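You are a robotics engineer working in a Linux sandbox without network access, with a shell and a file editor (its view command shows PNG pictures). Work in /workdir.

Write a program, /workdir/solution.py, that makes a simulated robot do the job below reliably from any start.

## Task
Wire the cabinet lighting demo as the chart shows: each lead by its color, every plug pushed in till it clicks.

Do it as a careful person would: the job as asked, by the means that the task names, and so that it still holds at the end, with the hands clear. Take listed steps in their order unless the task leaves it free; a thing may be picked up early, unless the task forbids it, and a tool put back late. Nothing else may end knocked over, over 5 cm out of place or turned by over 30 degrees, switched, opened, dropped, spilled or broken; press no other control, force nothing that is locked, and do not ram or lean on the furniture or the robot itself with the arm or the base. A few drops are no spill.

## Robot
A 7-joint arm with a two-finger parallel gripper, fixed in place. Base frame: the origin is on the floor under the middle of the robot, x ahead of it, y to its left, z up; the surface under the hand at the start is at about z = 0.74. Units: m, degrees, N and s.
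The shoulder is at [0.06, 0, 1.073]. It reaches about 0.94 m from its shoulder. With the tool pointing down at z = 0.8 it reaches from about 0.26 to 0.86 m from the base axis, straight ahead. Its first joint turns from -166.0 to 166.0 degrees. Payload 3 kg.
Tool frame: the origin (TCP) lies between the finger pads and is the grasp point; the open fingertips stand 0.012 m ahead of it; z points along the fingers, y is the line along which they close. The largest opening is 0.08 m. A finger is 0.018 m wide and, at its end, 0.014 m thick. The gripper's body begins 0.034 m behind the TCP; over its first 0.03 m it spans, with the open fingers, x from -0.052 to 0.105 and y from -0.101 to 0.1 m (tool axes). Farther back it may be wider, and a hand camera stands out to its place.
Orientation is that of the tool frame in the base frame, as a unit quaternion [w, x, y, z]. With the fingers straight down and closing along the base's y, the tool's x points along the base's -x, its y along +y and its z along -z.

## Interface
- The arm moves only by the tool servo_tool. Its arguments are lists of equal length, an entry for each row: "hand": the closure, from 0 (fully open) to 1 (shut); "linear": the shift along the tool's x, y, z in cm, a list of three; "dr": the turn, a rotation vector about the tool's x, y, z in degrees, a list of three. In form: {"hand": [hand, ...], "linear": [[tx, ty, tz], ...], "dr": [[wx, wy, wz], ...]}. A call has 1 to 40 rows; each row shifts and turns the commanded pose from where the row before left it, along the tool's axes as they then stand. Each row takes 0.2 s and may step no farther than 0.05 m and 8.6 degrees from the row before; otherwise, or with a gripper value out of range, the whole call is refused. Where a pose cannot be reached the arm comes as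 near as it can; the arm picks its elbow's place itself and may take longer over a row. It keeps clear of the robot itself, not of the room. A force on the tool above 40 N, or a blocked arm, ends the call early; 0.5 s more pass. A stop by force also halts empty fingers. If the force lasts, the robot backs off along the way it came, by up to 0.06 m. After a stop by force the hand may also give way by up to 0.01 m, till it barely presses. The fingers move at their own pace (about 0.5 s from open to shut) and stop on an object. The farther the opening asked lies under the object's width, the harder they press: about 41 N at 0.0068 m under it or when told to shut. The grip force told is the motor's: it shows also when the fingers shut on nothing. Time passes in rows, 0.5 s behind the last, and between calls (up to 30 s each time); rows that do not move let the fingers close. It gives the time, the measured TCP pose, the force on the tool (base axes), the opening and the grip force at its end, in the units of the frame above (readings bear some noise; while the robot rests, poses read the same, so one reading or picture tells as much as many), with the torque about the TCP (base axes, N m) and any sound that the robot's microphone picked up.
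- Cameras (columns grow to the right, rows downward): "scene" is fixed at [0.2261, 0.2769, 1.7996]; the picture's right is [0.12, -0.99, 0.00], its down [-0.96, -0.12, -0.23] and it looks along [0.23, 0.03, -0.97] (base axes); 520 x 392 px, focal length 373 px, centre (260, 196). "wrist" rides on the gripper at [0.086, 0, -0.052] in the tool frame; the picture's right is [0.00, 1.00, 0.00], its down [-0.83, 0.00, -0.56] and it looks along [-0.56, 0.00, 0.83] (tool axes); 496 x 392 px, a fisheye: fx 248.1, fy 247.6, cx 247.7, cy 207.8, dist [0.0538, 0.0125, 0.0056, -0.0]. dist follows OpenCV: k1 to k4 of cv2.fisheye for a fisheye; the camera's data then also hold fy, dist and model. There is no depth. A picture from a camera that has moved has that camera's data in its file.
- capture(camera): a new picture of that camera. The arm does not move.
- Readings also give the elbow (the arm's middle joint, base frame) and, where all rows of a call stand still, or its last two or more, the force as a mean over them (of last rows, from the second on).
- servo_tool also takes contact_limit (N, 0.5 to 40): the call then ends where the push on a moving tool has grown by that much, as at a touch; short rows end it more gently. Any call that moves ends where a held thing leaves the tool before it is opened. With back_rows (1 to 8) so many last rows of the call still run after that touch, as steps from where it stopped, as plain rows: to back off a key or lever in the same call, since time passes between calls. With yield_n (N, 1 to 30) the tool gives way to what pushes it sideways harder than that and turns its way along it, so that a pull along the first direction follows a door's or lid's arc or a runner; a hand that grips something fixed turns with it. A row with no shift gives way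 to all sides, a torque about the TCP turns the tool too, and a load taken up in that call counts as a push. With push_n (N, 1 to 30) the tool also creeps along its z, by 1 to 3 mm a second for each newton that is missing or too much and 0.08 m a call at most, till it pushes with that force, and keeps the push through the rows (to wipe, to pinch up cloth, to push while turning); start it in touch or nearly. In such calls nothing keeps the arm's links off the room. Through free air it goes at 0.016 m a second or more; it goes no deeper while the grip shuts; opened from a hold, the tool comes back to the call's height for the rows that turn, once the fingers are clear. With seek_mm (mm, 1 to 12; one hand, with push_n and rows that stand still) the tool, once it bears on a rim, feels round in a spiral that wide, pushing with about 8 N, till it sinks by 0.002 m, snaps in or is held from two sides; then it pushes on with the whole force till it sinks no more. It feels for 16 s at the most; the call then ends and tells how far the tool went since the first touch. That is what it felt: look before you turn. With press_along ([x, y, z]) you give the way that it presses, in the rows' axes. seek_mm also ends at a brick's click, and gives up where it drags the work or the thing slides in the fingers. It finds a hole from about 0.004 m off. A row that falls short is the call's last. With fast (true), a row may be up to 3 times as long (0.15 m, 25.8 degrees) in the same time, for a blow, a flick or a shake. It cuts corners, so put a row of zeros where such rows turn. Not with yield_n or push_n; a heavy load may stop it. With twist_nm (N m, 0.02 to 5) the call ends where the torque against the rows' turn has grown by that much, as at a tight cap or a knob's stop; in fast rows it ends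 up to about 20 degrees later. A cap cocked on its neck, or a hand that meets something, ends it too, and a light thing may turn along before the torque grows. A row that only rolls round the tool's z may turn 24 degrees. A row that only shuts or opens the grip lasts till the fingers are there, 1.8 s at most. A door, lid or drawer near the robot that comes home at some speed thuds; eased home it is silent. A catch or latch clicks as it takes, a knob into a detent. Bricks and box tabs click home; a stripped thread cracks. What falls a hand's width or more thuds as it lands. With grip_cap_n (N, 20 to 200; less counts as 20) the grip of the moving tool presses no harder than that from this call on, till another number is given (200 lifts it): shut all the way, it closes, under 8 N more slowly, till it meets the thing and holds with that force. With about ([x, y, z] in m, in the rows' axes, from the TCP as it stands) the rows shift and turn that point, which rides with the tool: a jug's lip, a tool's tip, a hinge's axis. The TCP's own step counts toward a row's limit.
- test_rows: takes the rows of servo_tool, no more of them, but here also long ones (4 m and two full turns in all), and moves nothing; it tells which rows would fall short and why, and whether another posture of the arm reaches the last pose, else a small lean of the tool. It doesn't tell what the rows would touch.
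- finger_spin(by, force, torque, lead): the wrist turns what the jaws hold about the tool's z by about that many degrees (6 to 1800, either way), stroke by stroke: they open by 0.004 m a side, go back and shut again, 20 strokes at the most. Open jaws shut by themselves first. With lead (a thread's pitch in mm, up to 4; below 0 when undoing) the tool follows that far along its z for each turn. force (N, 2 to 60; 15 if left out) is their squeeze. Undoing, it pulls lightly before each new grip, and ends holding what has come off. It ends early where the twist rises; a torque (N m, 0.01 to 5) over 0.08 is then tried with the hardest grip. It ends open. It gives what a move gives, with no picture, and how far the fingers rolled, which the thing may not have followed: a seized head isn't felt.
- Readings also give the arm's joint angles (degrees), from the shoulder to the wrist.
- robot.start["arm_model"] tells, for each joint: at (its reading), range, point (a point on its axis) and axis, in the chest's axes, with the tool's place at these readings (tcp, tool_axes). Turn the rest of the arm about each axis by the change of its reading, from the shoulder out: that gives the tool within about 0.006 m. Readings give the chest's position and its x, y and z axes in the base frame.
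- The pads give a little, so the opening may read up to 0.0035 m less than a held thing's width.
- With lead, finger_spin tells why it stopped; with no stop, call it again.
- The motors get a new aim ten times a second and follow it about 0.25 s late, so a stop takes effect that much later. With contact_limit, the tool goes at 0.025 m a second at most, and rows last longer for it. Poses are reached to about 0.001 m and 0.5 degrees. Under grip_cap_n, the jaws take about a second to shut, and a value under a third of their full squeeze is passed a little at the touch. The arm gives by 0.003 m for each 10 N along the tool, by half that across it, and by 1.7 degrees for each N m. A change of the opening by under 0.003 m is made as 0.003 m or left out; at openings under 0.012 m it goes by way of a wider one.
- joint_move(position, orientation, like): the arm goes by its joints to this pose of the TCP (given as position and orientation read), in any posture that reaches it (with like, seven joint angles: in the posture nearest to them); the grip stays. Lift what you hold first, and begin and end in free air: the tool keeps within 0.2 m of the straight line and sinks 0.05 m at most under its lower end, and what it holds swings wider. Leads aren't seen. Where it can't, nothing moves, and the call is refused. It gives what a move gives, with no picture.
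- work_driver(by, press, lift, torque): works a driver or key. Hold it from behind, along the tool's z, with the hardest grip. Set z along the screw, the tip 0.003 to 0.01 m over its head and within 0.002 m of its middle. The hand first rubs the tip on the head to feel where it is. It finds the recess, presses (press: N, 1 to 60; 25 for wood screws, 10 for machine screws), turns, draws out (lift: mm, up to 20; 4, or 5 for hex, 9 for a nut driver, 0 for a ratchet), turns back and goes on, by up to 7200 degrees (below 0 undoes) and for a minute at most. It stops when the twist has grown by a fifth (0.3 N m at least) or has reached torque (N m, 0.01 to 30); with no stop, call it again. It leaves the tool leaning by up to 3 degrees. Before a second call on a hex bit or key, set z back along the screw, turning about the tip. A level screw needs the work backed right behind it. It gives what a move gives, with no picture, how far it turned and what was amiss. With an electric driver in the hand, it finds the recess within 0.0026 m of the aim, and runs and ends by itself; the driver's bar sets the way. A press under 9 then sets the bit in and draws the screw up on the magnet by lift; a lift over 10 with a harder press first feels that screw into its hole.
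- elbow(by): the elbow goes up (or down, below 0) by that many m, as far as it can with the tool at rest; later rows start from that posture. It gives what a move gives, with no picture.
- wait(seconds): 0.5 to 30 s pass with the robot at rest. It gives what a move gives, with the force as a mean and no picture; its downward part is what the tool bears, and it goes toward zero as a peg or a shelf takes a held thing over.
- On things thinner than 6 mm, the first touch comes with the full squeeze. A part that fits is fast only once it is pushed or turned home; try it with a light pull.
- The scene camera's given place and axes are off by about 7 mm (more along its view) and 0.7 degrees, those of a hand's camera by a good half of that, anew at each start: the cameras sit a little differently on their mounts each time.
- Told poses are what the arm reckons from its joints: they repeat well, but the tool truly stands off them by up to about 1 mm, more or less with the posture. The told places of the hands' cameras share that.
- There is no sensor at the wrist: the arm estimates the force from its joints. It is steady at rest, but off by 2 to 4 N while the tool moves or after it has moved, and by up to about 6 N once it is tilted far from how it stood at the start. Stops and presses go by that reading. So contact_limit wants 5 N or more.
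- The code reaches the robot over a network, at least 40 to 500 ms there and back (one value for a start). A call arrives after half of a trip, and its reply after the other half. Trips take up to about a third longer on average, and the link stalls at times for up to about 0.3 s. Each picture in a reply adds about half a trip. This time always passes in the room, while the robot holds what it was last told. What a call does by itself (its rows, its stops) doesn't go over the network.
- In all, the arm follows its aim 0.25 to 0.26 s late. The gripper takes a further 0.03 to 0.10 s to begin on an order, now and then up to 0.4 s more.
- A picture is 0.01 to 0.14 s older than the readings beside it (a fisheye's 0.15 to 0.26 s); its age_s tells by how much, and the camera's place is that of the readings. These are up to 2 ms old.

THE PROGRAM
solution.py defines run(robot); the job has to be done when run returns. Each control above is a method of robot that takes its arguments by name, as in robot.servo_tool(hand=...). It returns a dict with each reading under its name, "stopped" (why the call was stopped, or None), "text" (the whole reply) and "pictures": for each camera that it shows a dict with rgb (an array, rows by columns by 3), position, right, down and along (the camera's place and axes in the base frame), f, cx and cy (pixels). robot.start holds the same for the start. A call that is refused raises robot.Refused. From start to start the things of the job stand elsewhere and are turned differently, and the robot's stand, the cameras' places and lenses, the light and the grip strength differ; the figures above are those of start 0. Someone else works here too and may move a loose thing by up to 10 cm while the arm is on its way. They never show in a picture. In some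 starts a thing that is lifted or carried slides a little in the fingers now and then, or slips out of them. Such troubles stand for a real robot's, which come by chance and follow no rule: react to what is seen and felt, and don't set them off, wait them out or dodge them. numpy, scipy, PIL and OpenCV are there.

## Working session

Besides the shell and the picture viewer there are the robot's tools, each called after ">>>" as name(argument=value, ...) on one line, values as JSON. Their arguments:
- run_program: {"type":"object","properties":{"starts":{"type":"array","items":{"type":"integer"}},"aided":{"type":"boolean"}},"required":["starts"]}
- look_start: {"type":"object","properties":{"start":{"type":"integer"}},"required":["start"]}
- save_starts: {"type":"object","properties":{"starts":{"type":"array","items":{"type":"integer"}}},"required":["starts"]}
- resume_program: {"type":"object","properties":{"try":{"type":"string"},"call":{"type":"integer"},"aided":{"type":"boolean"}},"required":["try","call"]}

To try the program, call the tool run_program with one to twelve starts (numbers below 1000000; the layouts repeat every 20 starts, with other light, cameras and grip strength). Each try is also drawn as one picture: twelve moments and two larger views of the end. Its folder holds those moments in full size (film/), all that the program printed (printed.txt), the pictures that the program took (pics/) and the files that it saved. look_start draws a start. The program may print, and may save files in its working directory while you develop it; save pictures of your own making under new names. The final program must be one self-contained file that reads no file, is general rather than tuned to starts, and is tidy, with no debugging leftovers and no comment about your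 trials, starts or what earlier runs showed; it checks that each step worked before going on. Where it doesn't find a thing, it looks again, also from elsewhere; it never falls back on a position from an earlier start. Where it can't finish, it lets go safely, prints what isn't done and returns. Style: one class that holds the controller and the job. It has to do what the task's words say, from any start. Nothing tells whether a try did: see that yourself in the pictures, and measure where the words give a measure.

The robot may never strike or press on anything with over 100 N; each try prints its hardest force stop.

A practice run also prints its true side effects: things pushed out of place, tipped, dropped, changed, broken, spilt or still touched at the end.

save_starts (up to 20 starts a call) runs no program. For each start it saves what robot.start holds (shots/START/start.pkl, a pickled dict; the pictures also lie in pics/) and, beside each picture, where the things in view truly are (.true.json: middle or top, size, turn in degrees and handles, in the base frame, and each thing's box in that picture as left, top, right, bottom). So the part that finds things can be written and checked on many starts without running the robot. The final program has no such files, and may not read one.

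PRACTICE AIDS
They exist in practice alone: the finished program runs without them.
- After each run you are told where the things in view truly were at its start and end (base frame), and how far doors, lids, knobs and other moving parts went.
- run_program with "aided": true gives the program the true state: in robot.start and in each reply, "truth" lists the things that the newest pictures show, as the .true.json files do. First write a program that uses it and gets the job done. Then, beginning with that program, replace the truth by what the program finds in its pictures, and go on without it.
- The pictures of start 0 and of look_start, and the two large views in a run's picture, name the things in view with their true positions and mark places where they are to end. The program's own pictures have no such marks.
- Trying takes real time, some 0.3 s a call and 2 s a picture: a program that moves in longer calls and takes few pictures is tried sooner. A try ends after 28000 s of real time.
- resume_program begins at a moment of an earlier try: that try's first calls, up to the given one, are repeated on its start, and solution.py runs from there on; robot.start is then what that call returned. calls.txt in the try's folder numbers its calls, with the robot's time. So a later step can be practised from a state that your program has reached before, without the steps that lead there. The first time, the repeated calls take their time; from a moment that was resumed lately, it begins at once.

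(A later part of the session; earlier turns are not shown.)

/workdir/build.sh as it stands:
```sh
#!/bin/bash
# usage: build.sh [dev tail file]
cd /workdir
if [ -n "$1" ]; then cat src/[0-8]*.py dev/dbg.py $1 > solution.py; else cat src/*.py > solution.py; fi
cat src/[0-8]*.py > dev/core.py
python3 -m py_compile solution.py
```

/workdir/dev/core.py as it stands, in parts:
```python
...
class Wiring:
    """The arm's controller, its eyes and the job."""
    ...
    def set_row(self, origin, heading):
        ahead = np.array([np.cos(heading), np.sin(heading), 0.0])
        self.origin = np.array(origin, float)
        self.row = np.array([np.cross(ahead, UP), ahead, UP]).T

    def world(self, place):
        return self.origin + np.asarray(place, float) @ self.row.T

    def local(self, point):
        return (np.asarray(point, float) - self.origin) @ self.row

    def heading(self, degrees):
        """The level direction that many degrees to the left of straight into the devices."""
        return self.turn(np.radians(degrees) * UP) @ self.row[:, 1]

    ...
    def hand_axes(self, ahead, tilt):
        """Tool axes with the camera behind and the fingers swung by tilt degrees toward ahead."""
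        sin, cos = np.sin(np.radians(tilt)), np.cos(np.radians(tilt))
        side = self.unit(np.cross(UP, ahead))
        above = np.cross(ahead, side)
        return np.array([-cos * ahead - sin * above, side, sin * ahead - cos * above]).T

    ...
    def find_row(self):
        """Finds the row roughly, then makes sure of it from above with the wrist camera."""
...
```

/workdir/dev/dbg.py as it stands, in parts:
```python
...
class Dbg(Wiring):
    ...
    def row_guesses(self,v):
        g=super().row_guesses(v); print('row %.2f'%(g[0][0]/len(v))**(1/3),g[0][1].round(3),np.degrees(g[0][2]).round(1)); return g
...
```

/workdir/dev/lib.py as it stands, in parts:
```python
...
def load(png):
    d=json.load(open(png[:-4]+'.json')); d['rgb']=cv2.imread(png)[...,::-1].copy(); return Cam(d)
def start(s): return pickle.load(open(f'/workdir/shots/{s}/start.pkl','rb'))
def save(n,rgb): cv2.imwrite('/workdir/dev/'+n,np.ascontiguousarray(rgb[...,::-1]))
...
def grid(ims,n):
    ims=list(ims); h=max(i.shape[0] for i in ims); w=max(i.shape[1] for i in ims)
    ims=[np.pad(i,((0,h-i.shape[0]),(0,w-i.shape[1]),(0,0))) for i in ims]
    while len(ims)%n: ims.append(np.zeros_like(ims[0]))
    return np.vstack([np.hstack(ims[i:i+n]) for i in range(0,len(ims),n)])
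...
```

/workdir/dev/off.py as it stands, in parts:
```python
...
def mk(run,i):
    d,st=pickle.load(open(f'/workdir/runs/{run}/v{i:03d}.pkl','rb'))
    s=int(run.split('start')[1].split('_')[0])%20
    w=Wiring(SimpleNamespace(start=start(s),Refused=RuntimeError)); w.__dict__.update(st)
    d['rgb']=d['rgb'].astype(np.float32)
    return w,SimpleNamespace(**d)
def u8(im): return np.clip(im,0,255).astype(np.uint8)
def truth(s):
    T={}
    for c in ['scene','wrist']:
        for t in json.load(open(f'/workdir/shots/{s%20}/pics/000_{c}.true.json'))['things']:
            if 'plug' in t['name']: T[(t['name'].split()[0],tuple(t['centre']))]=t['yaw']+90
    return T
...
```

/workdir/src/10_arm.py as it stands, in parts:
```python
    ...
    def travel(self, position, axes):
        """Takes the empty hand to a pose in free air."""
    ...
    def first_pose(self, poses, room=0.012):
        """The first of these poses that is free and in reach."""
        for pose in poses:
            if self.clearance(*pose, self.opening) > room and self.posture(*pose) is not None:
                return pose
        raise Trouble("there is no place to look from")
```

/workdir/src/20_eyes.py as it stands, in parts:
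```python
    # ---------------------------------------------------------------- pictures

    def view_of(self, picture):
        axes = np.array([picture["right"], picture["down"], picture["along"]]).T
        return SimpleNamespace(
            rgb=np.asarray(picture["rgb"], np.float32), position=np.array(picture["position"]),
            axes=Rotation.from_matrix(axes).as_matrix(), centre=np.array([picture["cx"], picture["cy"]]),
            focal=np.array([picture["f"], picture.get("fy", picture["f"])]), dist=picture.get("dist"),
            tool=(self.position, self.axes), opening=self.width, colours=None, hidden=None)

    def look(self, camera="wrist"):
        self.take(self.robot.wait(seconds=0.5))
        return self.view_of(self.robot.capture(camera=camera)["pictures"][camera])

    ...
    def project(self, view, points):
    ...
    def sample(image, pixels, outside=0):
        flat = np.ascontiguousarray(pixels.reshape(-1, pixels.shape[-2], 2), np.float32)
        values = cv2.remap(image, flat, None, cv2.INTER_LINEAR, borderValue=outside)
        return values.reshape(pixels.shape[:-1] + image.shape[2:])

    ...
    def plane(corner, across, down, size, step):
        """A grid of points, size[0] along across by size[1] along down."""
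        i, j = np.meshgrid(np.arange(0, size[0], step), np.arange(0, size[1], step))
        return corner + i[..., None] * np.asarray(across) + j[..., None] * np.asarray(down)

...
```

View /workdir/dev/g.png

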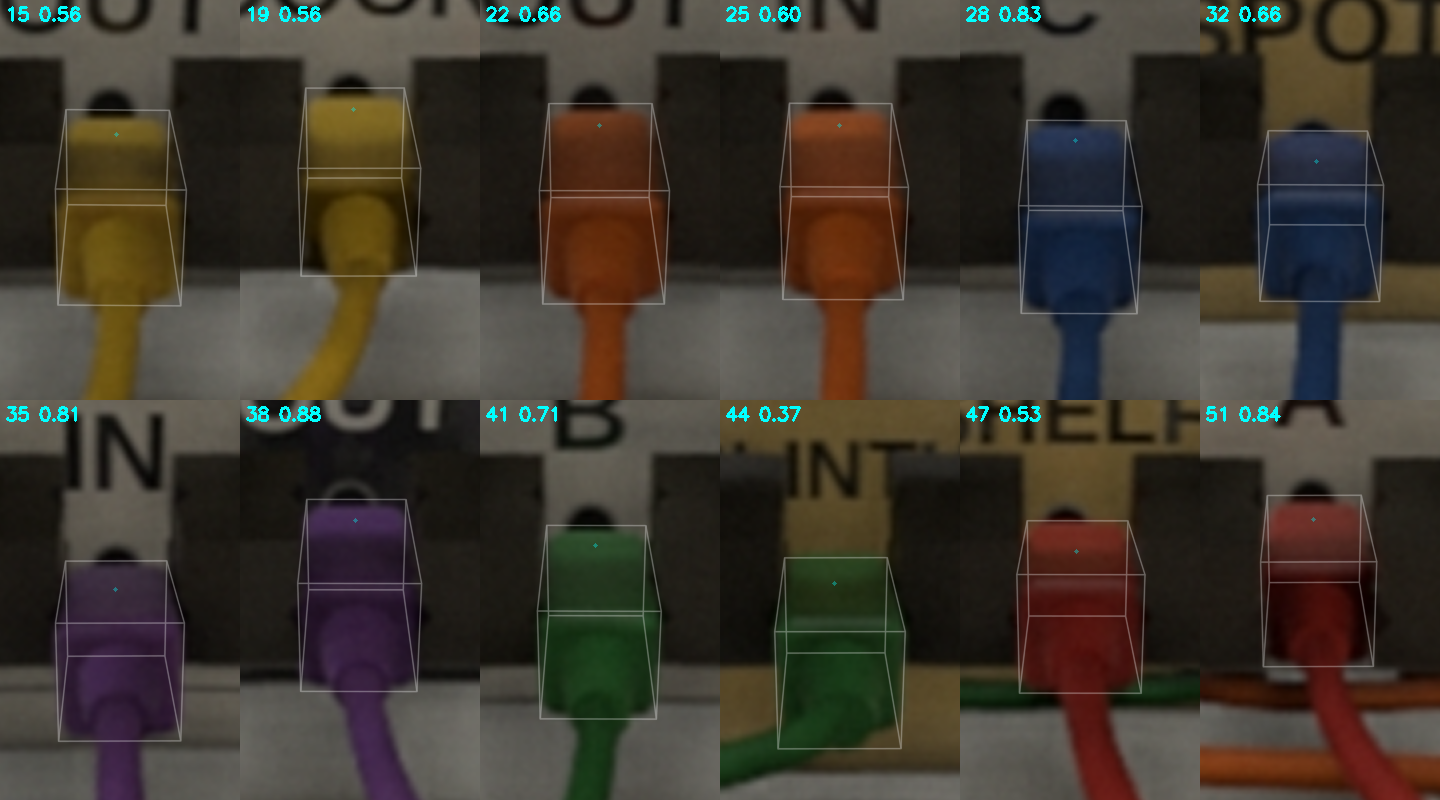

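```bash
cd /workdir/dev && cat > lay.py <<'E'
from off import *
ims=[]
import collections
rows={}
for s in range(20):
    st=start(s); w=Wiring(SimpleNamespace(start=st))
    views=[w.view_of(p) for p in st['pictures'].values()]
    _,o,h=w.row_guesses(views)[0]; w.set_row(o,h); rows[s]=(o,h)
    v=[v for v in views if v.dist is None][0]
    P=w.plane(w.world((-0.12,0.22,0.003)),w.row[:,0],-w.row[:,1],(1.12,0.56),0.003)
    im=np.ascontiguousarray(u8(w.sample(v.rgb,w.project(v,P))*1.2)); cv2.putText(im,str(s),(5,20),0,0.7,(0,255,255),2); ims.append(im)
    T=truth(s); out=[]
    for c in ['yellow','purple','orange','green','blue','red']:
        L=sorted([(tuple(w.local(k[1])[:2].round(2)),round((y-45+180)%360-180)) for k,y in T.items() if k[0]==c])
        out.append(c[0]+':'+' '.join('%.2f,%.2f,%d'%(*a,b) for a,b in L))
    print(s,' | '.join(out))
pickle.dump(rows,open('rows.pkl','wb'))
save('g.png',grid(ims,4))
names=collections.Counter(t['name'] for s in range(20) for t in json.load(open(f'/workdir/shots/{s}/pics/000_scene.true.json'))['things']); print(names)
E
python3 lay.py
```

```text
0 y:0.00,-0.09,-29 0.08,-0.13,-29 | p:0.18,-0.13,-22 0.26,-0.16,-22 | o:0.31,-0.07,-4 0.39,-0.08,-4 | g:0.42,-0.09,12 0.50,-0.07,12 | b: | r:0.75,-0.15,15 0.83,-0.13,15
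1 y:0.01,-0.05,-7 0.08,-0.06,-7 | p:0.15,-0.12,5 0.23,-0.11,5 | o:0.33,-0.07,-1 0.41,-0.07,-1 | g:0.44,-0.06,2 0.52,-0.06,2 | b: | r:0.73,-0.04,-12 0.80,-0.06,-12
2 y:0.02,-0.07,-12 0.10,-0.09,-12 | p:0.15,-0.10,-17 0.23,-0.13,-17 | o:0.29,-0.12,-8 0.37,-0.13,-8 | g:0.43,-0.09,-24 0.50,-0.12,-24 | b: | r:0.73,-0.16,-26 0.80,-0.19,-26
3 y:-0.01,-0.12,20 0.07,-0.09,20 | p:0.13,-0.10,4 0.21,-0.10,4 | o:0.28,-0.08,-19 0.35,-0.10,-19 | g:0.40,-0.08,2 0.48,-0.08,2 | b: | r:0.70,-0.13,-5 0.77,-0.14,-5
4 y:0.05,-0.19,22 0.14,-0.16,16 | p:0.14,-0.08,3 0.22,-0.07,0 | o:0.33,-0.10,-18 0.40,-0.13,-17 | g:0.41,-0.06,-20 0.48,-0.08,-20 | b: | r:0.75,-0.13,-3 0.83,-0.14,-3
5 y:-0.01,-0.06,-1 0.07,-0.06,-1 | p:0.14,-0.12,22 0.21,-0.09,22 | o:0.33,-0.09,3 0.41,-0.08,3 | g:0.41,-0.16,0 0.49,-0.16,-2 | b: | r:0.62,-0.12,-12 0.70,-0.13,-9
6 y:-0.03,-0.10,26 0.05,-0.07,22 | p:0.15,-0.11,-19 0.23,-0.14,-24 | o:0.24,-0.06,-15 0.32,-0.08,-15 | g:0.47,-0.09,26 0.54,-0.06,27 | b: | r:0.69,-0.17,0 0.77,-0.17,0
7 y:0.03,-0.07,-24 0.10,-0.10,-24 | p:0.17,-0.16,14 0.27,-0.17,3 | o:0.30,-0.14,-7 0.38,-0.14,-12 | g:0.41,-0.06,-20 0.48,-0.09,-20 | b: | r:0.73,-0.12,31 0.80,-0.08,31
8 y:-0.00,-0.09,16 0.07,-0.06,16 | p:0.14,-0.11,9 0.22,-0.10,9 | o:0.29,-0.07,-15 0.37,-0.09,-15 | g:0.43,-0.14,16 0.51,-0.12,16 | b: | r:0.76,-0.05,1 0.84,-0.05,1
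9 y:0.06,-0.13,3 0.14,-0.12,3 | p:0.18,-0.05,-29 0.25,-0.09,-29 | o:0.33,-0.04,-32 0.39,-0.09,-32 | g:0.48,-0.06,-3 0.56,-0.06,-3 | b: | r:0.76,-0.10,17 0.84,-0.08,17
10 y:0.00,-0.06,-10 0.08,-0.07,-10 | p:0.14,-0.13,1 0.22,-0.13,1 | o:0.27,-0.13,-2 0.35,-0.13,-2 | g:0.42,-0.16,15 0.50,-0.14,13 | b: | r:0.69,-0.14,-33 0.76,-0.18,-33
11 y:0.07,-0.18,-34 0.13,-0.22,-34 | p:0.18,-0.11,-10 0.26,-0.12,-10 | o:0.31,-0.12,2 0.39,-0.11,2 | g:0.43,-0.11,-8 0.51,-0.12,-8 | b: | r:0.71,-0.12,-3 0.79,-0.12,-3
12 y:0.05,-0.07,-14 0.12,-0.09,-14 | p:0.19,-0.12,-19 0.27,-0.15,-19 | o:0.20,-0.05,2 0.28,-0.04,2 | g:0.43,-0.15,2 0.51,-0.15,2 | b: | r:0.75,-0.14,25 0.82,-0.10,25
13 y:0.04,-0.16,-9 0.12,-0.17,-9 | p:0.19,-0.05,-19 0.26,-0.08,-19 | o:0.32,-0.05,10 0.40,-0.04,10 | g:0.48,-0.07,-3 0.56,-0.07,-3 | b: | r:0.73,-0.16,-18 0.81,-0.18,-18
14 y:0.03,-0.19,26 0.10,-0.15,26 | p:0.14,-0.07,-24 0.21,-0.10,-24 | o:0.30,-0.11,22 0.38,-0.08,22 | g:0.46,-0.06,0 0.54,-0.06,0 | b: | r:0.77,-0.07,-1 0.85,-0.07,-1
15 y:0.06,-0.14,3 0.13,-0.14,3 | p:0.17,-0.14,25 0.25,-0.11,25 | o:0.33,-0.07,2 0.41,-0.06,2 | g:0.36,-0.18,22 0.44,-0.15,21 | b: | r:0.77,-0.10,-26 0.85,-0.13,-26
16 y:0.00,-0.09,18 0.08,-0.07,18 | p:0.27,-0.17,-7 0.35,-0.17,-5 | o:0.32,-0.11,-21 0.40,-0.14,-17 | g:0.43,-0.05,-11 0.51,-0.06,-11 | b: | r:0.74,-0.10,29 0.81,-0.07,29
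17 y:0.10,-0.17,2 0.18,-0.17,2 | p:0.16,-0.06,-23 0.23,-0.09,-23 | o:0.32,-0.12,-3 0.40,-0.12,-1 | g:0.36,-0.07,-14 0.43,-0.09,-9 | b: | r:0.70,-0.13,-39 0.77,-0.18,-38
18 y:0.02,-0.12,-28 0.09,-0.15,-28 | p:0.15,-0.09,14 0.22,-0.07,14 | o:0.30,-0.07,-10 0.38,-0.09,-7 | g:0.35,-0.16,-7 0.43,-0.16,-3 | b: | r:0.74,-0.16,-3 0.82,-0.17,-3
19 y:0.05,-0.17,-29 0.12,-0.21,-29 | p:0.16,-0.13,-21 0.24,-0.15,-21 | o:0.30,-0.13,11 0.38,-0.11,11 | g:0.44,-0.06,8 0.52,-0.05,8 | b: | r:0.75,-0.09,29 0.82,-0.05,30
Counter({'purple plug': 40, 'yellow plug': 40, 'orange plug': 40, 'red plug': 40, 'green plug': 40, 'purple lead': 20, 'yellow lead': 20, 'orange lead': 20, 'red lead': 20, 'green lead': 20, 'blue lead': 20})
```

View /workdir/dev/g.png

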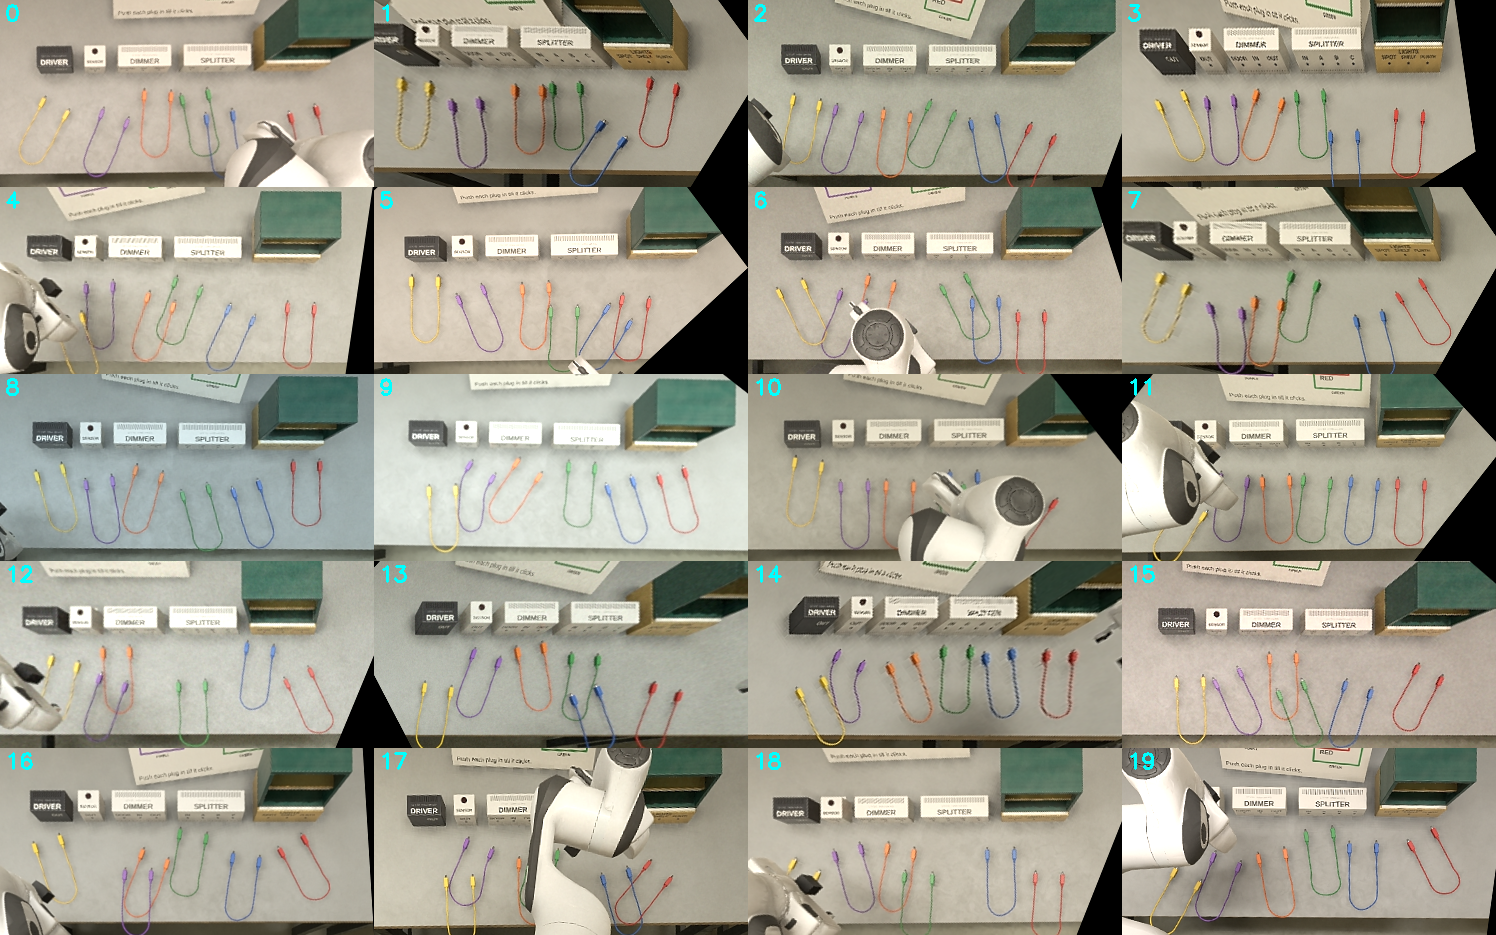

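```bash
cd /workdir && cat > dev/t_chart.py <<'E'

def run(robot):
    w=Dbg(robot); w.find_row()
    for s,n,h,t in ((0.36,-0.02,0.30,35),(0.36,0.02,0.27,40)):
        try:
            w.travel(*w.first_pose([(w.world((s,n-b,h)),w.hand_axes(w.heading(0),t)) for b in (0,0.04,0.08)],room=0.03)); w.look()
        except Trouble as e: print(e)
E
./build.sh dev/t_chart.py
```

```text
(no output)
```

>>> run_program(starts=[1,2,3,4,5,6,7,9,11,12,14,16])

```text
start 1: the program ran to its end; ended at 10 s after 9 calls; force stops 0; side effects: none; picture: runs/009_start1/film.png
truly, at the start (base frame, m): purple lead middle [0.226, 0.387, 0.743]; purple plug middle [0.266, 0.497, 0.746], turned -40.0 degrees; purple plug middle [0.327, 0.446, 0.746], turned -40.0 degrees; yellow lead middle [0.144, 0.545, 0.743]; yellow plug middle [0.206, 0.644, 0.746], turned -52.0 degrees; yellow plug middle [0.255, 0.581, 0.746], turned -52.0 degrees; orange lead middle [0.376, 0.298, 0.743]; orange plug middle [0.428, 0.403, 0.746], turned -46.0 degrees; orange plug middle [0.483, 0.345, 0.746], turned -46.0 degrees; red lead middle [0.655, 0.051, 0.743]; red plug middle [0.725, 0.144, 0.746], turned -57.0 degrees; red plug middle [0.768, 0.077, 0.746], turned -57.0 degrees; green lead middle [0.464, 0.224, 0.743]; green plug middle [0.51, 0.331, 0.746], turned -43.0 degrees; green plug middle [0.568, 0.276, 0.746], turned -43.0 degrees; blue lead middle [0.431, 0.099, 0.742]
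truly, at the end (base frame, m): purple lead middle [0.226, 0.387, 0.743]; purple plug middle [0.266, 0.497, 0.746], turned -40.0 degrees; purple plug middle [0.327, 0.446, 0.746], turned -40.0 degrees; yellow lead middle [0.144, 0.545, 0.743]; yellow plug middle [0.206, 0.644, 0.746], turned -52.0 degrees; yellow plug middle [0.255, 0.581, 0.746], turned -52.0 degrees; orange lead middle [0.376, 0.298, 0.743]; orange plug middle [0.428, 0.403, 0.746], turned -46.0 degrees; orange plug middle [0.483, 0.345, 0.746], turned -46.0 degrees; red lead middle [0.655, 0.051, 0.743]; red plug middle [0.725, 0.144, 0.746], turned -57.0 degrees; red plug middle [0.768, 0.077, 0.746], turned -57.0 degrees; green lead middle [0.464, 0.224, 0.743]; green plug middle [0.51, 0.331, 0.746], turned -43.0 degrees; green plug middle [0.568, 0.276, 0.746], turned -43.0 degrees; blue lead middle [0.431, 0.099, 0.742]
row 0.84 [0.24  0.686 0.74 ] 45.0
row 0.86 [0.244 0.675 0.74 ] 45.0

start 2: the program crashed; ended at 45 s after 30 calls; force stops 0; side effects: none; picture: runs/009_start2/film.png
truly, at the start (base frame, m): purple lead middle [0.195, 0.421, 0.743]; purple plug middle [0.273, 0.508, 0.746], turned -62.0 degrees; purple plug middle [0.311, 0.437, 0.746], turned -62.0 degrees; yellow lead middle [0.134, 0.525, 0.743]; yellow plug middle [0.204, 0.618, 0.746], turned -57.0 degrees; yellow plug middle [0.248, 0.551, 0.746], turned -57.0 degrees; orange lead middle [0.302, 0.299, 0.743]; orange plug middle [0.364, 0.398, 0.746], turned -53.0 degrees; orange plug middle [0.413, 0.334, 0.746], turned -53.0 degrees; red lead middle [0.553, -0.016, 0.742]; red plug middle [0.642, 0.059, 0.746], turned -71.0 degrees; red plug middle [0.669, -0.016, 0.746], turned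 -71.0 degrees; green lead middle [0.391, 0.244, 0.743]; green plug middle [0.479, 0.321, 0.746], turned -69.0 degrees; green plug middle [0.508, 0.246, 0.746], turned -69.0 degrees; blue lead middle [0.502, 0.076, 0.743]
truly, at the end (base frame, m): purple lead middle [0.195, 0.421, 0.743]; purple plug middle [0.273, 0.508, 0.746], turned -62.0 degrees; purple plug middle [0.311, 0.437, 0.746], turned -62.0 degrees; yellow lead middle [0.134, 0.525, 0.743]; yellow plug middle [0.204, 0.618, 0.746], turned -57.0 degrees; yellow plug middle [0.248, 0.551, 0.746], turned -57.0 degrees; orange lead middle [0.302, 0.299, 0.743]; orange plug middle [0.364, 0.398, 0.746], turned -53.0 degrees; orange plug middle [0.413, 0.334, 0.746], turned -53.0 degrees; red lead middle [0.553, -0.016, 0.742]; red plug middle [0.642, 0.059, 0.746], turned -71.0 degrees; red plug middle [0.669, -0.016, 0.746], turned -71.0 degrees; green lead middle [0.391, 0.244, 0.743]; green plug middle [0.479, 0.321, 0.746], turned -69.0 degrees; green plug middle [0.508, 0.246, 0.746], turned -69.0 degrees; blue lead middle [0.502, 0.076, 0.743]
row 0.88 [0.24  0.686 0.74 ] 45.0
row 0.79 [0.251 0.675 0.74 ] 45.0
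row 0.90 [0.24  0.686 0.74 ] 45.0
row 0.79 [0.453 0.888 0.74 ] 18.0
row 0.90 [0.24  0.686 0.74 ] 45.0
row 0.70 [0.255 0.679 0.74 ] 45.0
row 0.88 [0.24  0.686 0.74 ] 45.0
row 0.78 [0.247 0.672 0.74 ] 45.0
row 0.91 [0.24  0.686 0.74 ] 45.0
row 0.68 [0.448 0.847 0.74 ] 42.0
row 0.84 [0.24  0.686 0.74 ] 45.0
row 0.68 [ 0.455 -0.653  0.74 ] -64.5
Traceback (most recent call last):
  File "solution.py", line 754, in run
    w=Dbg(robot); w.find_row()
                  ~~~~~~~~~~^^
  File "solution.py", line 412, in find_row
    raise Trouble("the row of devices is nowhere to be seen")
<run_path>.Trouble: the row of devices is nowhere to be seen

start 3: the program ran to its end; ended at 12 s after 9 calls; force stops 0; side effects: none; picture: runs/009_start3/film.png
truly, at the start (base frame, m): purple lead middle [0.343, 0.452, 0.743]; purple plug middle [0.386, 0.561, 0.746], turned -41.0 degrees; purple plug middle [0.446, 0.508, 0.746], turned -41.0 degrees; yellow lead middle [0.271, 0.538, 0.743]; yellow plug middle [0.281, 0.655, 0.746], turned -25.0 degrees; yellow plug middle [0.354, 0.621, 0.746], turned -25.0 degrees; orange lead middle [0.422, 0.39, 0.743]; orange plug middle [0.503, 0.473, 0.746], turned -64.0 degrees; orange plug middle [0.538, 0.401, 0.746], turned -64.0 degrees; red lead middle [0.695, 0.034, 0.743]; red plug middle [0.753, 0.135, 0.746], turned -50.0 degrees; red plug middle [0.804, 0.074, 0.746], turned -50.0 degrees; green lead middle [0.539, 0.276, 0.743]; green plug middle [0.584, 0.383, 0.746], turned -43.0 degrees; green plug middle [0.643, 0.329, 0.746], turned -43.0 degrees; blue lead middle [0.523, 0.123, 0.74]
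truly, at the end (base frame, m): purple lead middle [0.343, 0.452, 0.743]; purple plug middle [0.386, 0.561, 0.746], turned -41.0 degrees; purple plug middle [0.446, 0.508, 0.746], turned -41.0 degrees; yellow lead middle [0.271, 0.538, 0.743]; yellow plug middle [0.281, 0.655, 0.746], turned -25.0 degrees; yellow plug middle [0.354, 0.621, 0.746], turned -25.0 degrees; orange lead middle [0.422, 0.39, 0.743]; orange plug middle [0.503, 0.473, 0.746], turned -64.0 degrees; orange plug middle [0.538, 0.401, 0.746], turned -64.0 degrees; red lead middle [0.695, 0.034, 0.743]; red plug middle [0.753, 0.135, 0.746], turned -50.0 degrees; red plug middle [0.804, 0.074, 0.746], turned -50.0 degrees; green lead middle [0.539, 0.276, 0.743]; green plug middle [0.584, 0.383, 0.746], turned -43.0 degrees; green plug middle [0.643, 0.329, 0.746], turned -43.0 degrees; blue lead middle [0.523, 0.123, 0.74]
row 0.83 [0.369 0.73  0.74 ] 43.5
row 0.95 [0.354 0.728 0.74 ] 45.0

start 4: the program ran to its end; ended at 11 s after 9 calls; force stops 0; side effects: none; picture: runs/009_start4/film.png
truly, at the start (base frame, m): purple lead middle [0.352, 0.385, 0.743]; purple plug middle [0.398, 0.49, 0.746], turned -42.0 degrees; purple plug middle [0.459, 0.438, 0.746], turned -45.0 degrees; yellow lead middle [0.243, 0.357, 0.741]; yellow plug middle [0.252, 0.474, 0.746], turned -23.0 degrees; yellow plug middle [0.33, 0.435, 0.748], turned -29.0 degrees; orange lead middle [0.429, 0.256, 0.744]; orange plug middle [0.51, 0.343, 0.746], turned -63.0 degrees; orange plug middle [0.544, 0.269, 0.746], turned -62.0 degrees; red lead middle [0.73, -0.076, 0.743]; red plug middle [0.785, 0.026, 0.746], turned -48.0 degrees; red plug middle [0.838, -0.033, 0.746], turned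 -48.0 degrees; green lead middle [0.517, 0.236, 0.743]; green plug middle [0.599, 0.318, 0.746], turned -65.0 degrees; green plug middle [0.633, 0.245, 0.746], turned -65.0 degrees; blue lead middle [0.566, 0.072, 0.743]
truly, at the end (base frame, m): yellow lead middle [0.243, 0.357, 0.741]; orange lead middle [0.429, 0.256, 0.744]; orange plug middle [0.51, 0.343, 0.746], turned -63.0 degrees; orange plug middle [0.544, 0.269, 0.746], turned -62.0 degrees; red lead middle [0.73, -0.076, 0.743]; red plug middle [0.785, 0.026, 0.746], turned -48.0 degrees; red plug middle [0.838, -0.033, 0.746], turned -48.0 degrees; green lead middle [0.517, 0.236, 0.743]; green plug middle [0.599, 0.318, 0.746], turned -65.0 degrees; green plug middle [0.633, 0.245, 0.746], turned -65.0 degrees; blue lead middle [0.566, 0.072, 0.743]; blue plug middle [0.655, 0.147, 0.746], turned -70.0 degrees; blue plug middle [0.683, 0.072, 0.746], turned -70.0 degrees; wiring chart middle [0.73, 0.64, 0.873], turned -33.0 degrees
row 0.92 [0.35  0.647 0.74 ] 45.0
row 0.91 [0.354 0.643 0.74 ] 45.0

start 5: the program ran to its end; ended at 11 s after 9 calls; force stops 0; side effects: none; picture: runs/009_start5/film.png
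truly, at the start (base frame, m): purple lead middle [0.361, 0.356, 0.743]; purple plug middle [0.368, 0.472, 0.746], turned -23.0 degrees; purple plug middle [0.441, 0.44, 0.746], turned -23.0 degrees; yellow lead middle [0.256, 0.508, 0.743]; yellow plug middle [0.308, 0.613, 0.746], turned -46.0 degrees; yellow plug middle [0.363, 0.555, 0.746], turned -46.0 degrees; orange lead middle [0.472, 0.259, 0.743]; orange plug middle [0.523, 0.358, 0.746], turned -42.0 degrees; orange plug middle [0.583, 0.305, 0.746], turned -42.0 degrees; red lead middle [0.644, 0.027, 0.743]; red plug middle [0.708, 0.123, 0.746], turned -57.0 degrees; red plug middle [0.757, 0.058, 0.746], turned -54.0 degrees; green lead middle [0.482, 0.147, 0.742]; green plug middle [0.534, 0.25, 0.746], turned -45.0 degrees; green plug middle [0.59, 0.193, 0.746], turned -47.0 degrees; blue lead middle [0.556, 0.072, 0.743]
truly, at the end (base frame, m): purple lead middle [0.361, 0.356, 0.743]; yellow lead middle [0.256, 0.508, 0.743]; yellow plug middle [0.308, 0.613, 0.746], turned -46.0 degrees; yellow plug middle [0.363, 0.555, 0.746], turned -46.0 degrees; orange lead middle [0.472, 0.259, 0.743]; orange plug middle [0.583, 0.305, 0.746], turned -42.0 degrees; red lead middle [0.644, 0.027, 0.743]; red plug middle [0.708, 0.123, 0.746], turned -57.0 degrees; red plug middle [0.757, 0.058, 0.746], turned -54.0 degrees; green lead middle [0.482, 0.147, 0.742]; green plug middle [0.534, 0.25, 0.746], turned -45.0 degrees; green plug middle [0.59, 0.193, 0.746], turned -47.0 degrees; blue lead middle [0.556, 0.072, 0.743]; blue plug middle [0.656, 0.136, 0.746], turned -78.0 degrees; blue plug middle [0.669, 0.056, 0.746], turned -74.0 degrees; wiring chart middle [0.795, 0.61, 0.873], turned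 -41.0 degrees
row 0.80 [0.354 0.651 0.74 ] 45.0
row 1.01 [0.364 0.654 0.74 ] 45.0

start 6: the program crashed; ended at 37 s after 30 calls; force stops 0; side effects: none; picture: runs/009_start6/film.png
truly, at the start (base frame, m): purple lead middle [0.265, 0.493, 0.744]; purple plug middle [0.351, 0.573, 0.746], turned -64.0 degrees; purple plug middle [0.381, 0.499, 0.746], turned -69.0 degrees; yellow lead middle [0.225, 0.583, 0.744]; yellow plug middle [0.227, 0.703, 0.746], turned -19.0 degrees; yellow plug middle [0.299, 0.67, 0.746], turned -23.0 degrees; orange lead middle [0.368, 0.454, 0.743]; orange plug middle [0.442, 0.544, 0.746], turned -60.0 degrees; orange plug middle [0.483, 0.475, 0.746], turned -60.0 degrees; red lead middle [0.635, 0.04, 0.742]; red plug middle [0.684, 0.146, 0.746], turned -45.0 degrees; red plug middle [0.741, 0.09, 0.746], turned -45.0 degrees; green lead middle [0.585, 0.245, 0.743]; green plug middle [0.582, 0.362, 0.746], turned -19.0 degrees; green plug middle [0.658, 0.337, 0.746], turned -18.0 degrees; blue lead middle [0.571, 0.165, 0.744]
truly, at the end (base frame, m): purple lead middle [0.265, 0.493, 0.744]; purple plug middle [0.351, 0.573, 0.746], turned -64.0 degrees; purple plug middle [0.381, 0.499, 0.746], turned -69.0 degrees; yellow lead middle [0.225, 0.583, 0.744]; yellow plug middle [0.227, 0.703, 0.746], turned -19.0 degrees; yellow plug middle [0.299, 0.67, 0.746], turned -23.0 degrees; orange lead middle [0.368, 0.454, 0.743]; orange plug middle [0.442, 0.544, 0.746], turned -60.0 degrees; orange plug middle [0.483, 0.475, 0.746], turned -60.0 degrees; red lead middle [0.635, 0.04, 0.742]; red plug middle [0.684, 0.146, 0.746], turned -45.0 degrees; red plug middle [0.741, 0.09, 0.746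], turned -45.0 degrees; green lead middle [0.585, 0.245, 0.743]; green plug middle [0.582, 0.362, 0.746], turned -19.0 degrees; green plug middle [0.658, 0.337, 0.746], turned -18.0 degrees; blue lead middle [0.571, 0.165, 0.744]
row 0.85 [0.318 0.757 0.74 ] 45.0
row 0.72 [0.471 0.979 0.74 ] 21.0
row 0.87 [0.318 0.757 0.74 ] 45.0
row 0.73 [0.472 0.974 0.74 ] 21.0
row 0.86 [0.318 0.757 0.74 ] 45.0
row 0.74 [0.313 0.744 0.74 ] 46.5
row 0.90 [0.318 0.757 0.74 ] 45.0
row 0.72 [0.57  0.924 0.74 ] 15.0
row 0.85 [0.318 0.757 0.74 ] 45.0
row 0.66 [0.491 0.933 0.74 ] 33.0
row 0.81 [0.322 0.76  0.74 ] 45.0
row 0.66 [ 0.478 -0.632  0.74 ] -70.5
Traceback (most recent call last):
  File "solution.py", line 754, in run
    w=Dbg(robot); w.find_row()
                  ~~~~~~~~~~^^
  File "solution.py", line 412, in find_row
    raise Trouble("the row of devices is nowhere to be seen")
<run_path>.Trouble: the row of devices is nowhere to be seen

start 7: the program ran to its end; ended at 31 s after 25 calls; force stops 0; side effects: none; picture: runs/009_start7/film.png
truly, at the start (base frame, m): purple lead middle [0.313, 0.391, 0.743]; purple plug middle [0.359, 0.51, 0.746], turned -31.0 degrees; purple plug middle [0.413, 0.434, 0.746], turned -42.0 degrees; yellow lead middle [0.234, 0.597, 0.743]; yellow plug middle [0.322, 0.674, 0.746], turned -69.0 degrees; yellow plug middle [0.351, 0.599, 0.746], turned -69.0 degrees; orange lead middle [0.398, 0.339, 0.743]; orange plug middle [0.463, 0.431, 0.746], turned -52.0 degrees; orange plug middle [0.512, 0.372, 0.746], turned -57.0 degrees; red lead middle [0.787, 0.026, 0.743]; red plug middle [0.774, 0.142, 0.746], turned -14.0 degrees; red plug middle [0.852, 0.122, 0.746], turned -14.0 degrees; green lead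 middle [0.514, 0.32, 0.743]; green plug middle [0.593, 0.411, 0.746], turned -65.0 degrees; green plug middle [0.626, 0.338, 0.746], turned -65.0 degrees; blue lead middle [0.607, 0.068, 0.742]
truly, at the end (base frame, m): purple lead middle [0.313, 0.391, 0.743]; purple plug middle [0.359, 0.51, 0.746], turned -31.0 degrees; purple plug middle [0.413, 0.434, 0.746], turned -42.0 degrees; yellow lead middle [0.234, 0.597, 0.743]; yellow plug middle [0.322, 0.674, 0.746], turned -69.0 degrees; yellow plug middle [0.351, 0.599, 0.746], turned -69.0 degrees; orange lead middle [0.398, 0.339, 0.743]; orange plug middle [0.463, 0.431, 0.746], turned -52.0 degrees; orange plug middle [0.512, 0.372, 0.746], turned -57.0 degrees; red lead middle [0.787, 0.026, 0.743]; red plug middle [0.774, 0.142, 0.746], turned -14.0 degrees; red plug middle [0.852, 0.122, 0.746], turned -14.0 degrees; green lead middle [0.514, 0.32, 0.743]; green plug middle [0.593, 0.411, 0.746], turned -65.0 degrees; green plug middle [0.626, 0.338, 0.746], turned -65.0 degrees; blue lead middle [0.607, 0.068, 0.742]
row 0.82 [0.346 0.742 0.74 ] 45.0
row 0.82 [0.355 0.723 0.74 ] 43.5
row 0.82 [0.346 0.742 0.74 ] 45.0
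row 0.81 [0.355 0.723 0.74 ] 43.5
row 0.82 [0.346 0.742 0.74 ] 45.0
row 0.73 [0.35  0.711 0.74 ] 45.0
row 0.81 [0.346 0.742 0.74 ] 45.0
row 0.86 [0.359 0.726 0.74 ] 43.5

start 9: the program ran to its end; ended at 11 s after 9 calls; force stops 0; side effects: none; picture: runs/009_start9/film.png
truly, at the start (base frame, m): purple lead middle [0.278, 0.401, 0.743]; purple plug middle [0.361, 0.492, 0.746], turned -74.0 degrees; purple plug middle [0.383, 0.415, 0.746], turned -74.0 degrees; yellow lead middle [0.177, 0.411, 0.743]; yellow plug middle [0.22, 0.519, 0.746], turned -42.0 degrees; yellow plug middle [0.28, 0.466, 0.746], turned -42.0 degrees; orange lead middle [0.371, 0.335, 0.743]; orange plug middle [0.469, 0.399, 0.746], turned -77.0 degrees; orange plug middle [0.487, 0.321, 0.746], turned -77.0 degrees; red lead middle [0.733, -0.056, 0.743]; red plug middle [0.749, 0.059, 0.746], turned -28.0 degrees; red plug middle [0.82, 0.021, 0.746], turned -28.0 degrees; green lead middle [0.52, 0.178, 0.743]; green plug middle [0.575, 0.28, 0.746], turned -48.0 degrees; green plug middle [0.628, 0.22, 0.746], turned -48.0 degrees; blue lead middle [0.601, 0.032, 0.743]
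truly, at the end (base frame, m): purple lead middle [0.278, 0.401, 0.743]; purple plug middle [0.361, 0.492, 0.746], turned -74.0 degrees; yellow lead middle [0.177, 0.411, 0.743]; yellow plug middle [0.22, 0.519, 0.746], turned -42.0 degrees; yellow plug middle [0.28, 0.466, 0.746], turned -42.0 degrees; orange plug middle [0.469, 0.399, 0.746], turned -77.0 degrees; red lead middle [0.733, -0.056, 0.743]; red plug middle [0.749, 0.059, 0.746], turned -28.0 degrees; red plug middle [0.82, 0.021, 0.746], turned -28.0 degrees; green lead middle [0.52, 0.178, 0.743]; green plug middle [0.575, 0.28, 0.746], turned -48.0 degrees; green plug middle [0.628, 0.22, 0.746], turned -48.0 degrees; blue lead middle [0.601, 0.032, 0.743]; blue plug middle [0.614, 0.148, 0.746], turned -26.0 degrees; blue plug middle [0.686, 0.112, 0.746], turned -26.0 degrees; wiring chart middle [0.747, 0.585, 0.873], turned -42.0 degrees
row 0.92 [0.262 0.654 0.74 ] 46.5
row 0.99 [0.283 0.658 0.74 ] 45.0

start 11: the program ran to its end; ended at 12 s after 9 calls; force stops 0; side effects: none; picture: runs/009_start11/film.png
truly, at the start (base frame, m): purple lead middle [0.282, 0.438, 0.743]; purple plug middle [0.348, 0.534, 0.746], turned -55.0 degrees; purple plug middle [0.394, 0.469, 0.746], turned -55.0 degrees; yellow lead middle [0.118, 0.509, 0.743]; yellow plug middle [0.217, 0.57, 0.746], turned -79.0 degrees; yellow plug middle [0.233, 0.492, 0.746], turned -79.0 degrees; orange lead middle [0.382, 0.329, 0.743]; orange plug middle [0.427, 0.437, 0.746], turned -43.0 degrees; orange plug middle [0.486, 0.383, 0.746], turned -43.0 degrees; red lead middle [0.646, 0.045, 0.743]; red plug middle [0.701, 0.147, 0.746], turned -48.0 degrees; red plug middle [0.754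, 0.087, 0.746], turned -48.0 degrees; green lead middle [0.45, 0.257, 0.743]; green plug middle [0.514, 0.354, 0.746], turned -53.0 degrees; green plug middle [0.562, 0.29, 0.746], turned -53.0 degrees; blue lead middle [0.545, 0.153, 0.743]
truly, at the end (base frame, m): purple lead middle [0.282, 0.438, 0.743]; yellow plug middle [0.233, 0.492, 0.746], turned -79.0 degrees; orange lead middle [0.382, 0.329, 0.743]; orange plug middle [0.486, 0.383, 0.746], turned -43.0 degrees; red lead middle [0.646, 0.045, 0.743]; red plug middle [0.701, 0.147, 0.746], turned -48.0 degrees; red plug middle [0.754, 0.087, 0.746], turned -48.0 degrees; green lead middle [0.45, 0.257, 0.743]; green plug middle [0.514, 0.354, 0.746], turned -53.0 degrees; green plug middle [0.562, 0.29, 0.746], turned -53.0 degrees; blue lead middle [0.545, 0.153, 0.743]; blue plug middle [0.609, 0.25, 0.746], turned -53.0 degrees; blue plug middle [0.657, 0.186, 0.746], turned -53.0 degrees; wiring chart middle [0.738, 0.586, 0.873], turned -49.0 degrees
row 0.71 [0.302 0.742 0.74 ] 43.5
row 0.90 [0.279 0.718 0.74 ] 45.0

start 12: the program ran to its end; ended at 11 s after 9 calls; force stops 0; side effects: none; picture: runs/009_start12/film.png
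truly, at the start (base frame, m): purple lead middle [0.308, 0.342, 0.743]; purple plug middle [0.389, 0.425, 0.746], turned -64.0 degrees; purple plug middle [0.425, 0.353, 0.746], turned -64.0 degrees; yellow lead middle [0.252, 0.475, 0.743]; yellow plug middle [0.325, 0.565, 0.746], turned -59.0 degrees; yellow plug middle [0.366, 0.497, 0.746], turned -59.0 degrees; orange lead middle [0.407, 0.364, 0.743]; orange plug middle [0.452, 0.472, 0.746], turned -43.0 degrees; orange plug middle [0.51, 0.418, 0.746], turned -43.0 degrees; red lead middle [0.777, -0.1, 0.743]; red plug middle [0.776, 0.017, 0.746], turned -20.0 degrees; red plug middle [0.852, -0.01, 0.746], turned -20.0 degrees; green lead middle [0.494, 0.132, 0.742]; green plug middle [0.539, 0.24, 0.746], turned -43.0 degrees; green plug middle [0.598, 0.185, 0.746], turned -43.0 degrees; blue lead middle [0.704, 0.081, 0.743]
truly, at the end (base frame, m): purple lead middle [0.308, 0.342, 0.743]; purple plug middle [0.425, 0.353, 0.746], turned -64.0 degrees; yellow lead middle [0.252, 0.475, 0.743]; orange lead middle [0.407, 0.364, 0.743]; orange plug middle [0.452, 0.472, 0.746], turned -43.0 degrees; orange plug middle [0.51, 0.418, 0.746], turned -43.0 degrees; red lead middle [0.777, -0.1, 0.743]; red plug middle [0.776, 0.017, 0.746], turned -20.0 degrees; red plug middle [0.852, -0.01, 0.746], turned -20.0 degrees; green lead middle [0.494, 0.132, 0.742]; green plug middle [0.539, 0.24, 0.746], turned -43.0 degrees; green plug middle [0.598, 0.185, 0.746], turned -43.0 degrees; blue lead middle [0.704, 0.081, 0.743]; blue plug middle [0.767, 0.179, 0.746], turned -53.0 degrees; blue plug middle [0.816, 0.115, 0.746], turned -53.0 degrees; wiring chart middle [0.717, 0.669, 0.873], turned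 -45.0 degrees
row 0.86 [0.343 0.647 0.74 ] 45.0
row 0.99 [0.354 0.651 0.74 ] 45.0

start 14: the program ran to its end; ended at 12 s after 9 calls; force stops 0; side effects: none; picture: runs/009_start14/film.png
truly, at the start (base frame, m): purple lead middle [0.27, 0.396, 0.743]; purple plug middle [0.335, 0.503, 0.746], turned -69.0 degrees; purple plug middle [0.364, 0.428, 0.746], turned -69.0 degrees; yellow lead middle [0.179, 0.384, 0.743]; yellow plug middle [0.177, 0.501, 0.746], turned -19.0 degrees; yellow plug middle [0.252, 0.475, 0.746], turned -19.0 degrees; orange lead middle [0.416, 0.246, 0.743]; orange plug middle [0.422, 0.363, 0.746], turned -23.0 degrees; orange plug middle [0.496, 0.331, 0.746], turned -23.0 degrees; red lead middle [0.729, -0.045, 0.743]; red plug middle [0.78, 0.06, 0.746], turned -46.0 degrees; red plug middle [0.836, 0.002, 0.746], turned -46.0 degrees; green lead middle [0.521, 0.179, 0.743]; green plug middle [0.57, 0.285, 0.746], turned -45.0 degrees; green plug middle [0.627, 0.229, 0.746], turned -45.0 degrees; blue lead middle [0.616, 0.071, 0.743]
truly, at the end (base frame, m): purple lead middle [0.27, 0.396, 0.743]; purple plug middle [0.335, 0.503, 0.746], turned -69.0 degrees; purple plug middle [0.364, 0.428, 0.746], turned -69.0 degrees; yellow lead middle [0.179, 0.384, 0.743]; yellow plug middle [0.177, 0.501, 0.746], turned -19.0 degrees; yellow plug middle [0.252, 0.475, 0.746], turned -19.0 degrees; orange lead middle [0.416, 0.246, 0.743]; orange plug middle [0.422, 0.363, 0.746], turned -23.0 degrees; orange plug middle [0.496, 0.331, 0.746], turned -23.0 degrees; red lead middle [0.729, -0.045, 0.743]; red plug middle [0.78, 0.06, 0.746], turned -46.0 degrees; red plug middle [0.836, 0.002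, 0.746], turned -46.0 degrees; green lead middle [0.521, 0.179, 0.743]; green plug middle [0.57, 0.285, 0.746], turned -45.0 degrees; green plug middle [0.627, 0.229, 0.746], turned -45.0 degrees; blue lead middle [0.616, 0.071, 0.743]
row 0.83 [0.286 0.654 0.74 ] 45.0
row 0.96 [0.279 0.64  0.74 ] 45.0

start 16: the program ran to its end; ended at 10 s after 9 calls; force stops 0; side effects: none; picture: runs/009_start16/film.png
truly, at the start (base frame, m): purple lead middle [0.365, 0.255, 0.743]; purple plug middle [0.419, 0.357, 0.746], turned -52.0 degrees; purple plug middle [0.474, 0.3, 0.746], turned -50.0 degrees; yellow lead middle [0.273, 0.485, 0.743]; yellow plug middle [0.288, 0.601, 0.746], turned -27.0 degrees; yellow plug middle [0.359, 0.564, 0.746], turned -27.0 degrees; orange lead middle [0.416, 0.283, 0.743]; orange plug middle [0.499, 0.365, 0.746], turned -66.0 degrees; orange plug middle [0.531, 0.29, 0.746], turned -62.0 degrees; red lead middle [0.808, -0.045, 0.743]; red plug middle [0.799, 0.071, 0.746], turned -16.0 degrees; red plug middle [0.876, 0.05, 0.746], turned -16.0 degrees; green lead middle [0.555, 0.231, 0.743]; green plug middle [0.622, 0.326, 0.746], turned -56.0 degrees; green plug middle [0.668, 0.26, 0.746], turned -56.0 degrees; blue lead middle [0.618, 0.066, 0.743]
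truly, at the end (base frame, m): purple lead middle [0.365, 0.255, 0.743]; purple plug middle [0.474, 0.3, 0.746], turned -50.0 degrees; yellow lead middle [0.273, 0.485, 0.743]; yellow plug middle [0.288, 0.601, 0.746], turned -27.0 degrees; orange lead middle [0.416, 0.283, 0.743]; orange plug middle [0.499, 0.365, 0.746], turned -66.0 degrees; orange plug middle [0.531, 0.29, 0.746], turned -62.0 degrees; red lead middle [0.808, -0.045, 0.743]; red plug middle [0.799, 0.071, 0.746], turned -16.0 degrees; red plug middle [0.876, 0.05, 0.746], turned -16.0 degrees; green lead middle [0.555, 0.231, 0.743]; green plug middle [0.622, 0.326, 0.746], turned -56.0 degrees; green plug middle [0.668, 0.26, 0.746], turned -56.0 degrees; blue lead middle [0.618, 0.066, 0.743]; blue plug middle [0.683, 0.163, 0.746], turned -54.0 degrees; blue plug middle [0.73, 0.099, 0.746], turned -54.0 degrees
row 0.85 [0.35  0.668 0.74 ] 45.0
row 0.93 [0.361 0.651 0.74 ] 45.0
```

```bash
ls /workdir/runs
```

```text
002_start0
003_start0
004_start0
005_start0
006_start0
006_start19
006_start8
007_start19
007_start8
008_start0
009_start1
009_start11
009_start12
009_start14
009_start16
009_start2
009_start3
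009_start4
009_start5
009_start6
009_start7
009_start9
```

```bash
cd /workdir/dev && cat > g2.py <<'E'
from off import *
import sys
n=int(sys.argv[1]); ims=[]
for a in sys.argv[2:]:
    r,i=a.split(':'); w,v=mk(r,int(i)); im=np.ascontiguousarray(u8(v.rgb)[::-1,::-1]); cv2.putText(im,a,(5,20),0,0.6,(0,255,255),2); ims.append(im)
save('g.png',grid(ims,n))
E
python3 g2.py 3 009_start2:1 009_start6:1 009_start7:1 009_start1:2 009_start4:2 009_start9:2 009_start1:3 009_start4:3 009_start14:3
```

```text
(no output)
```

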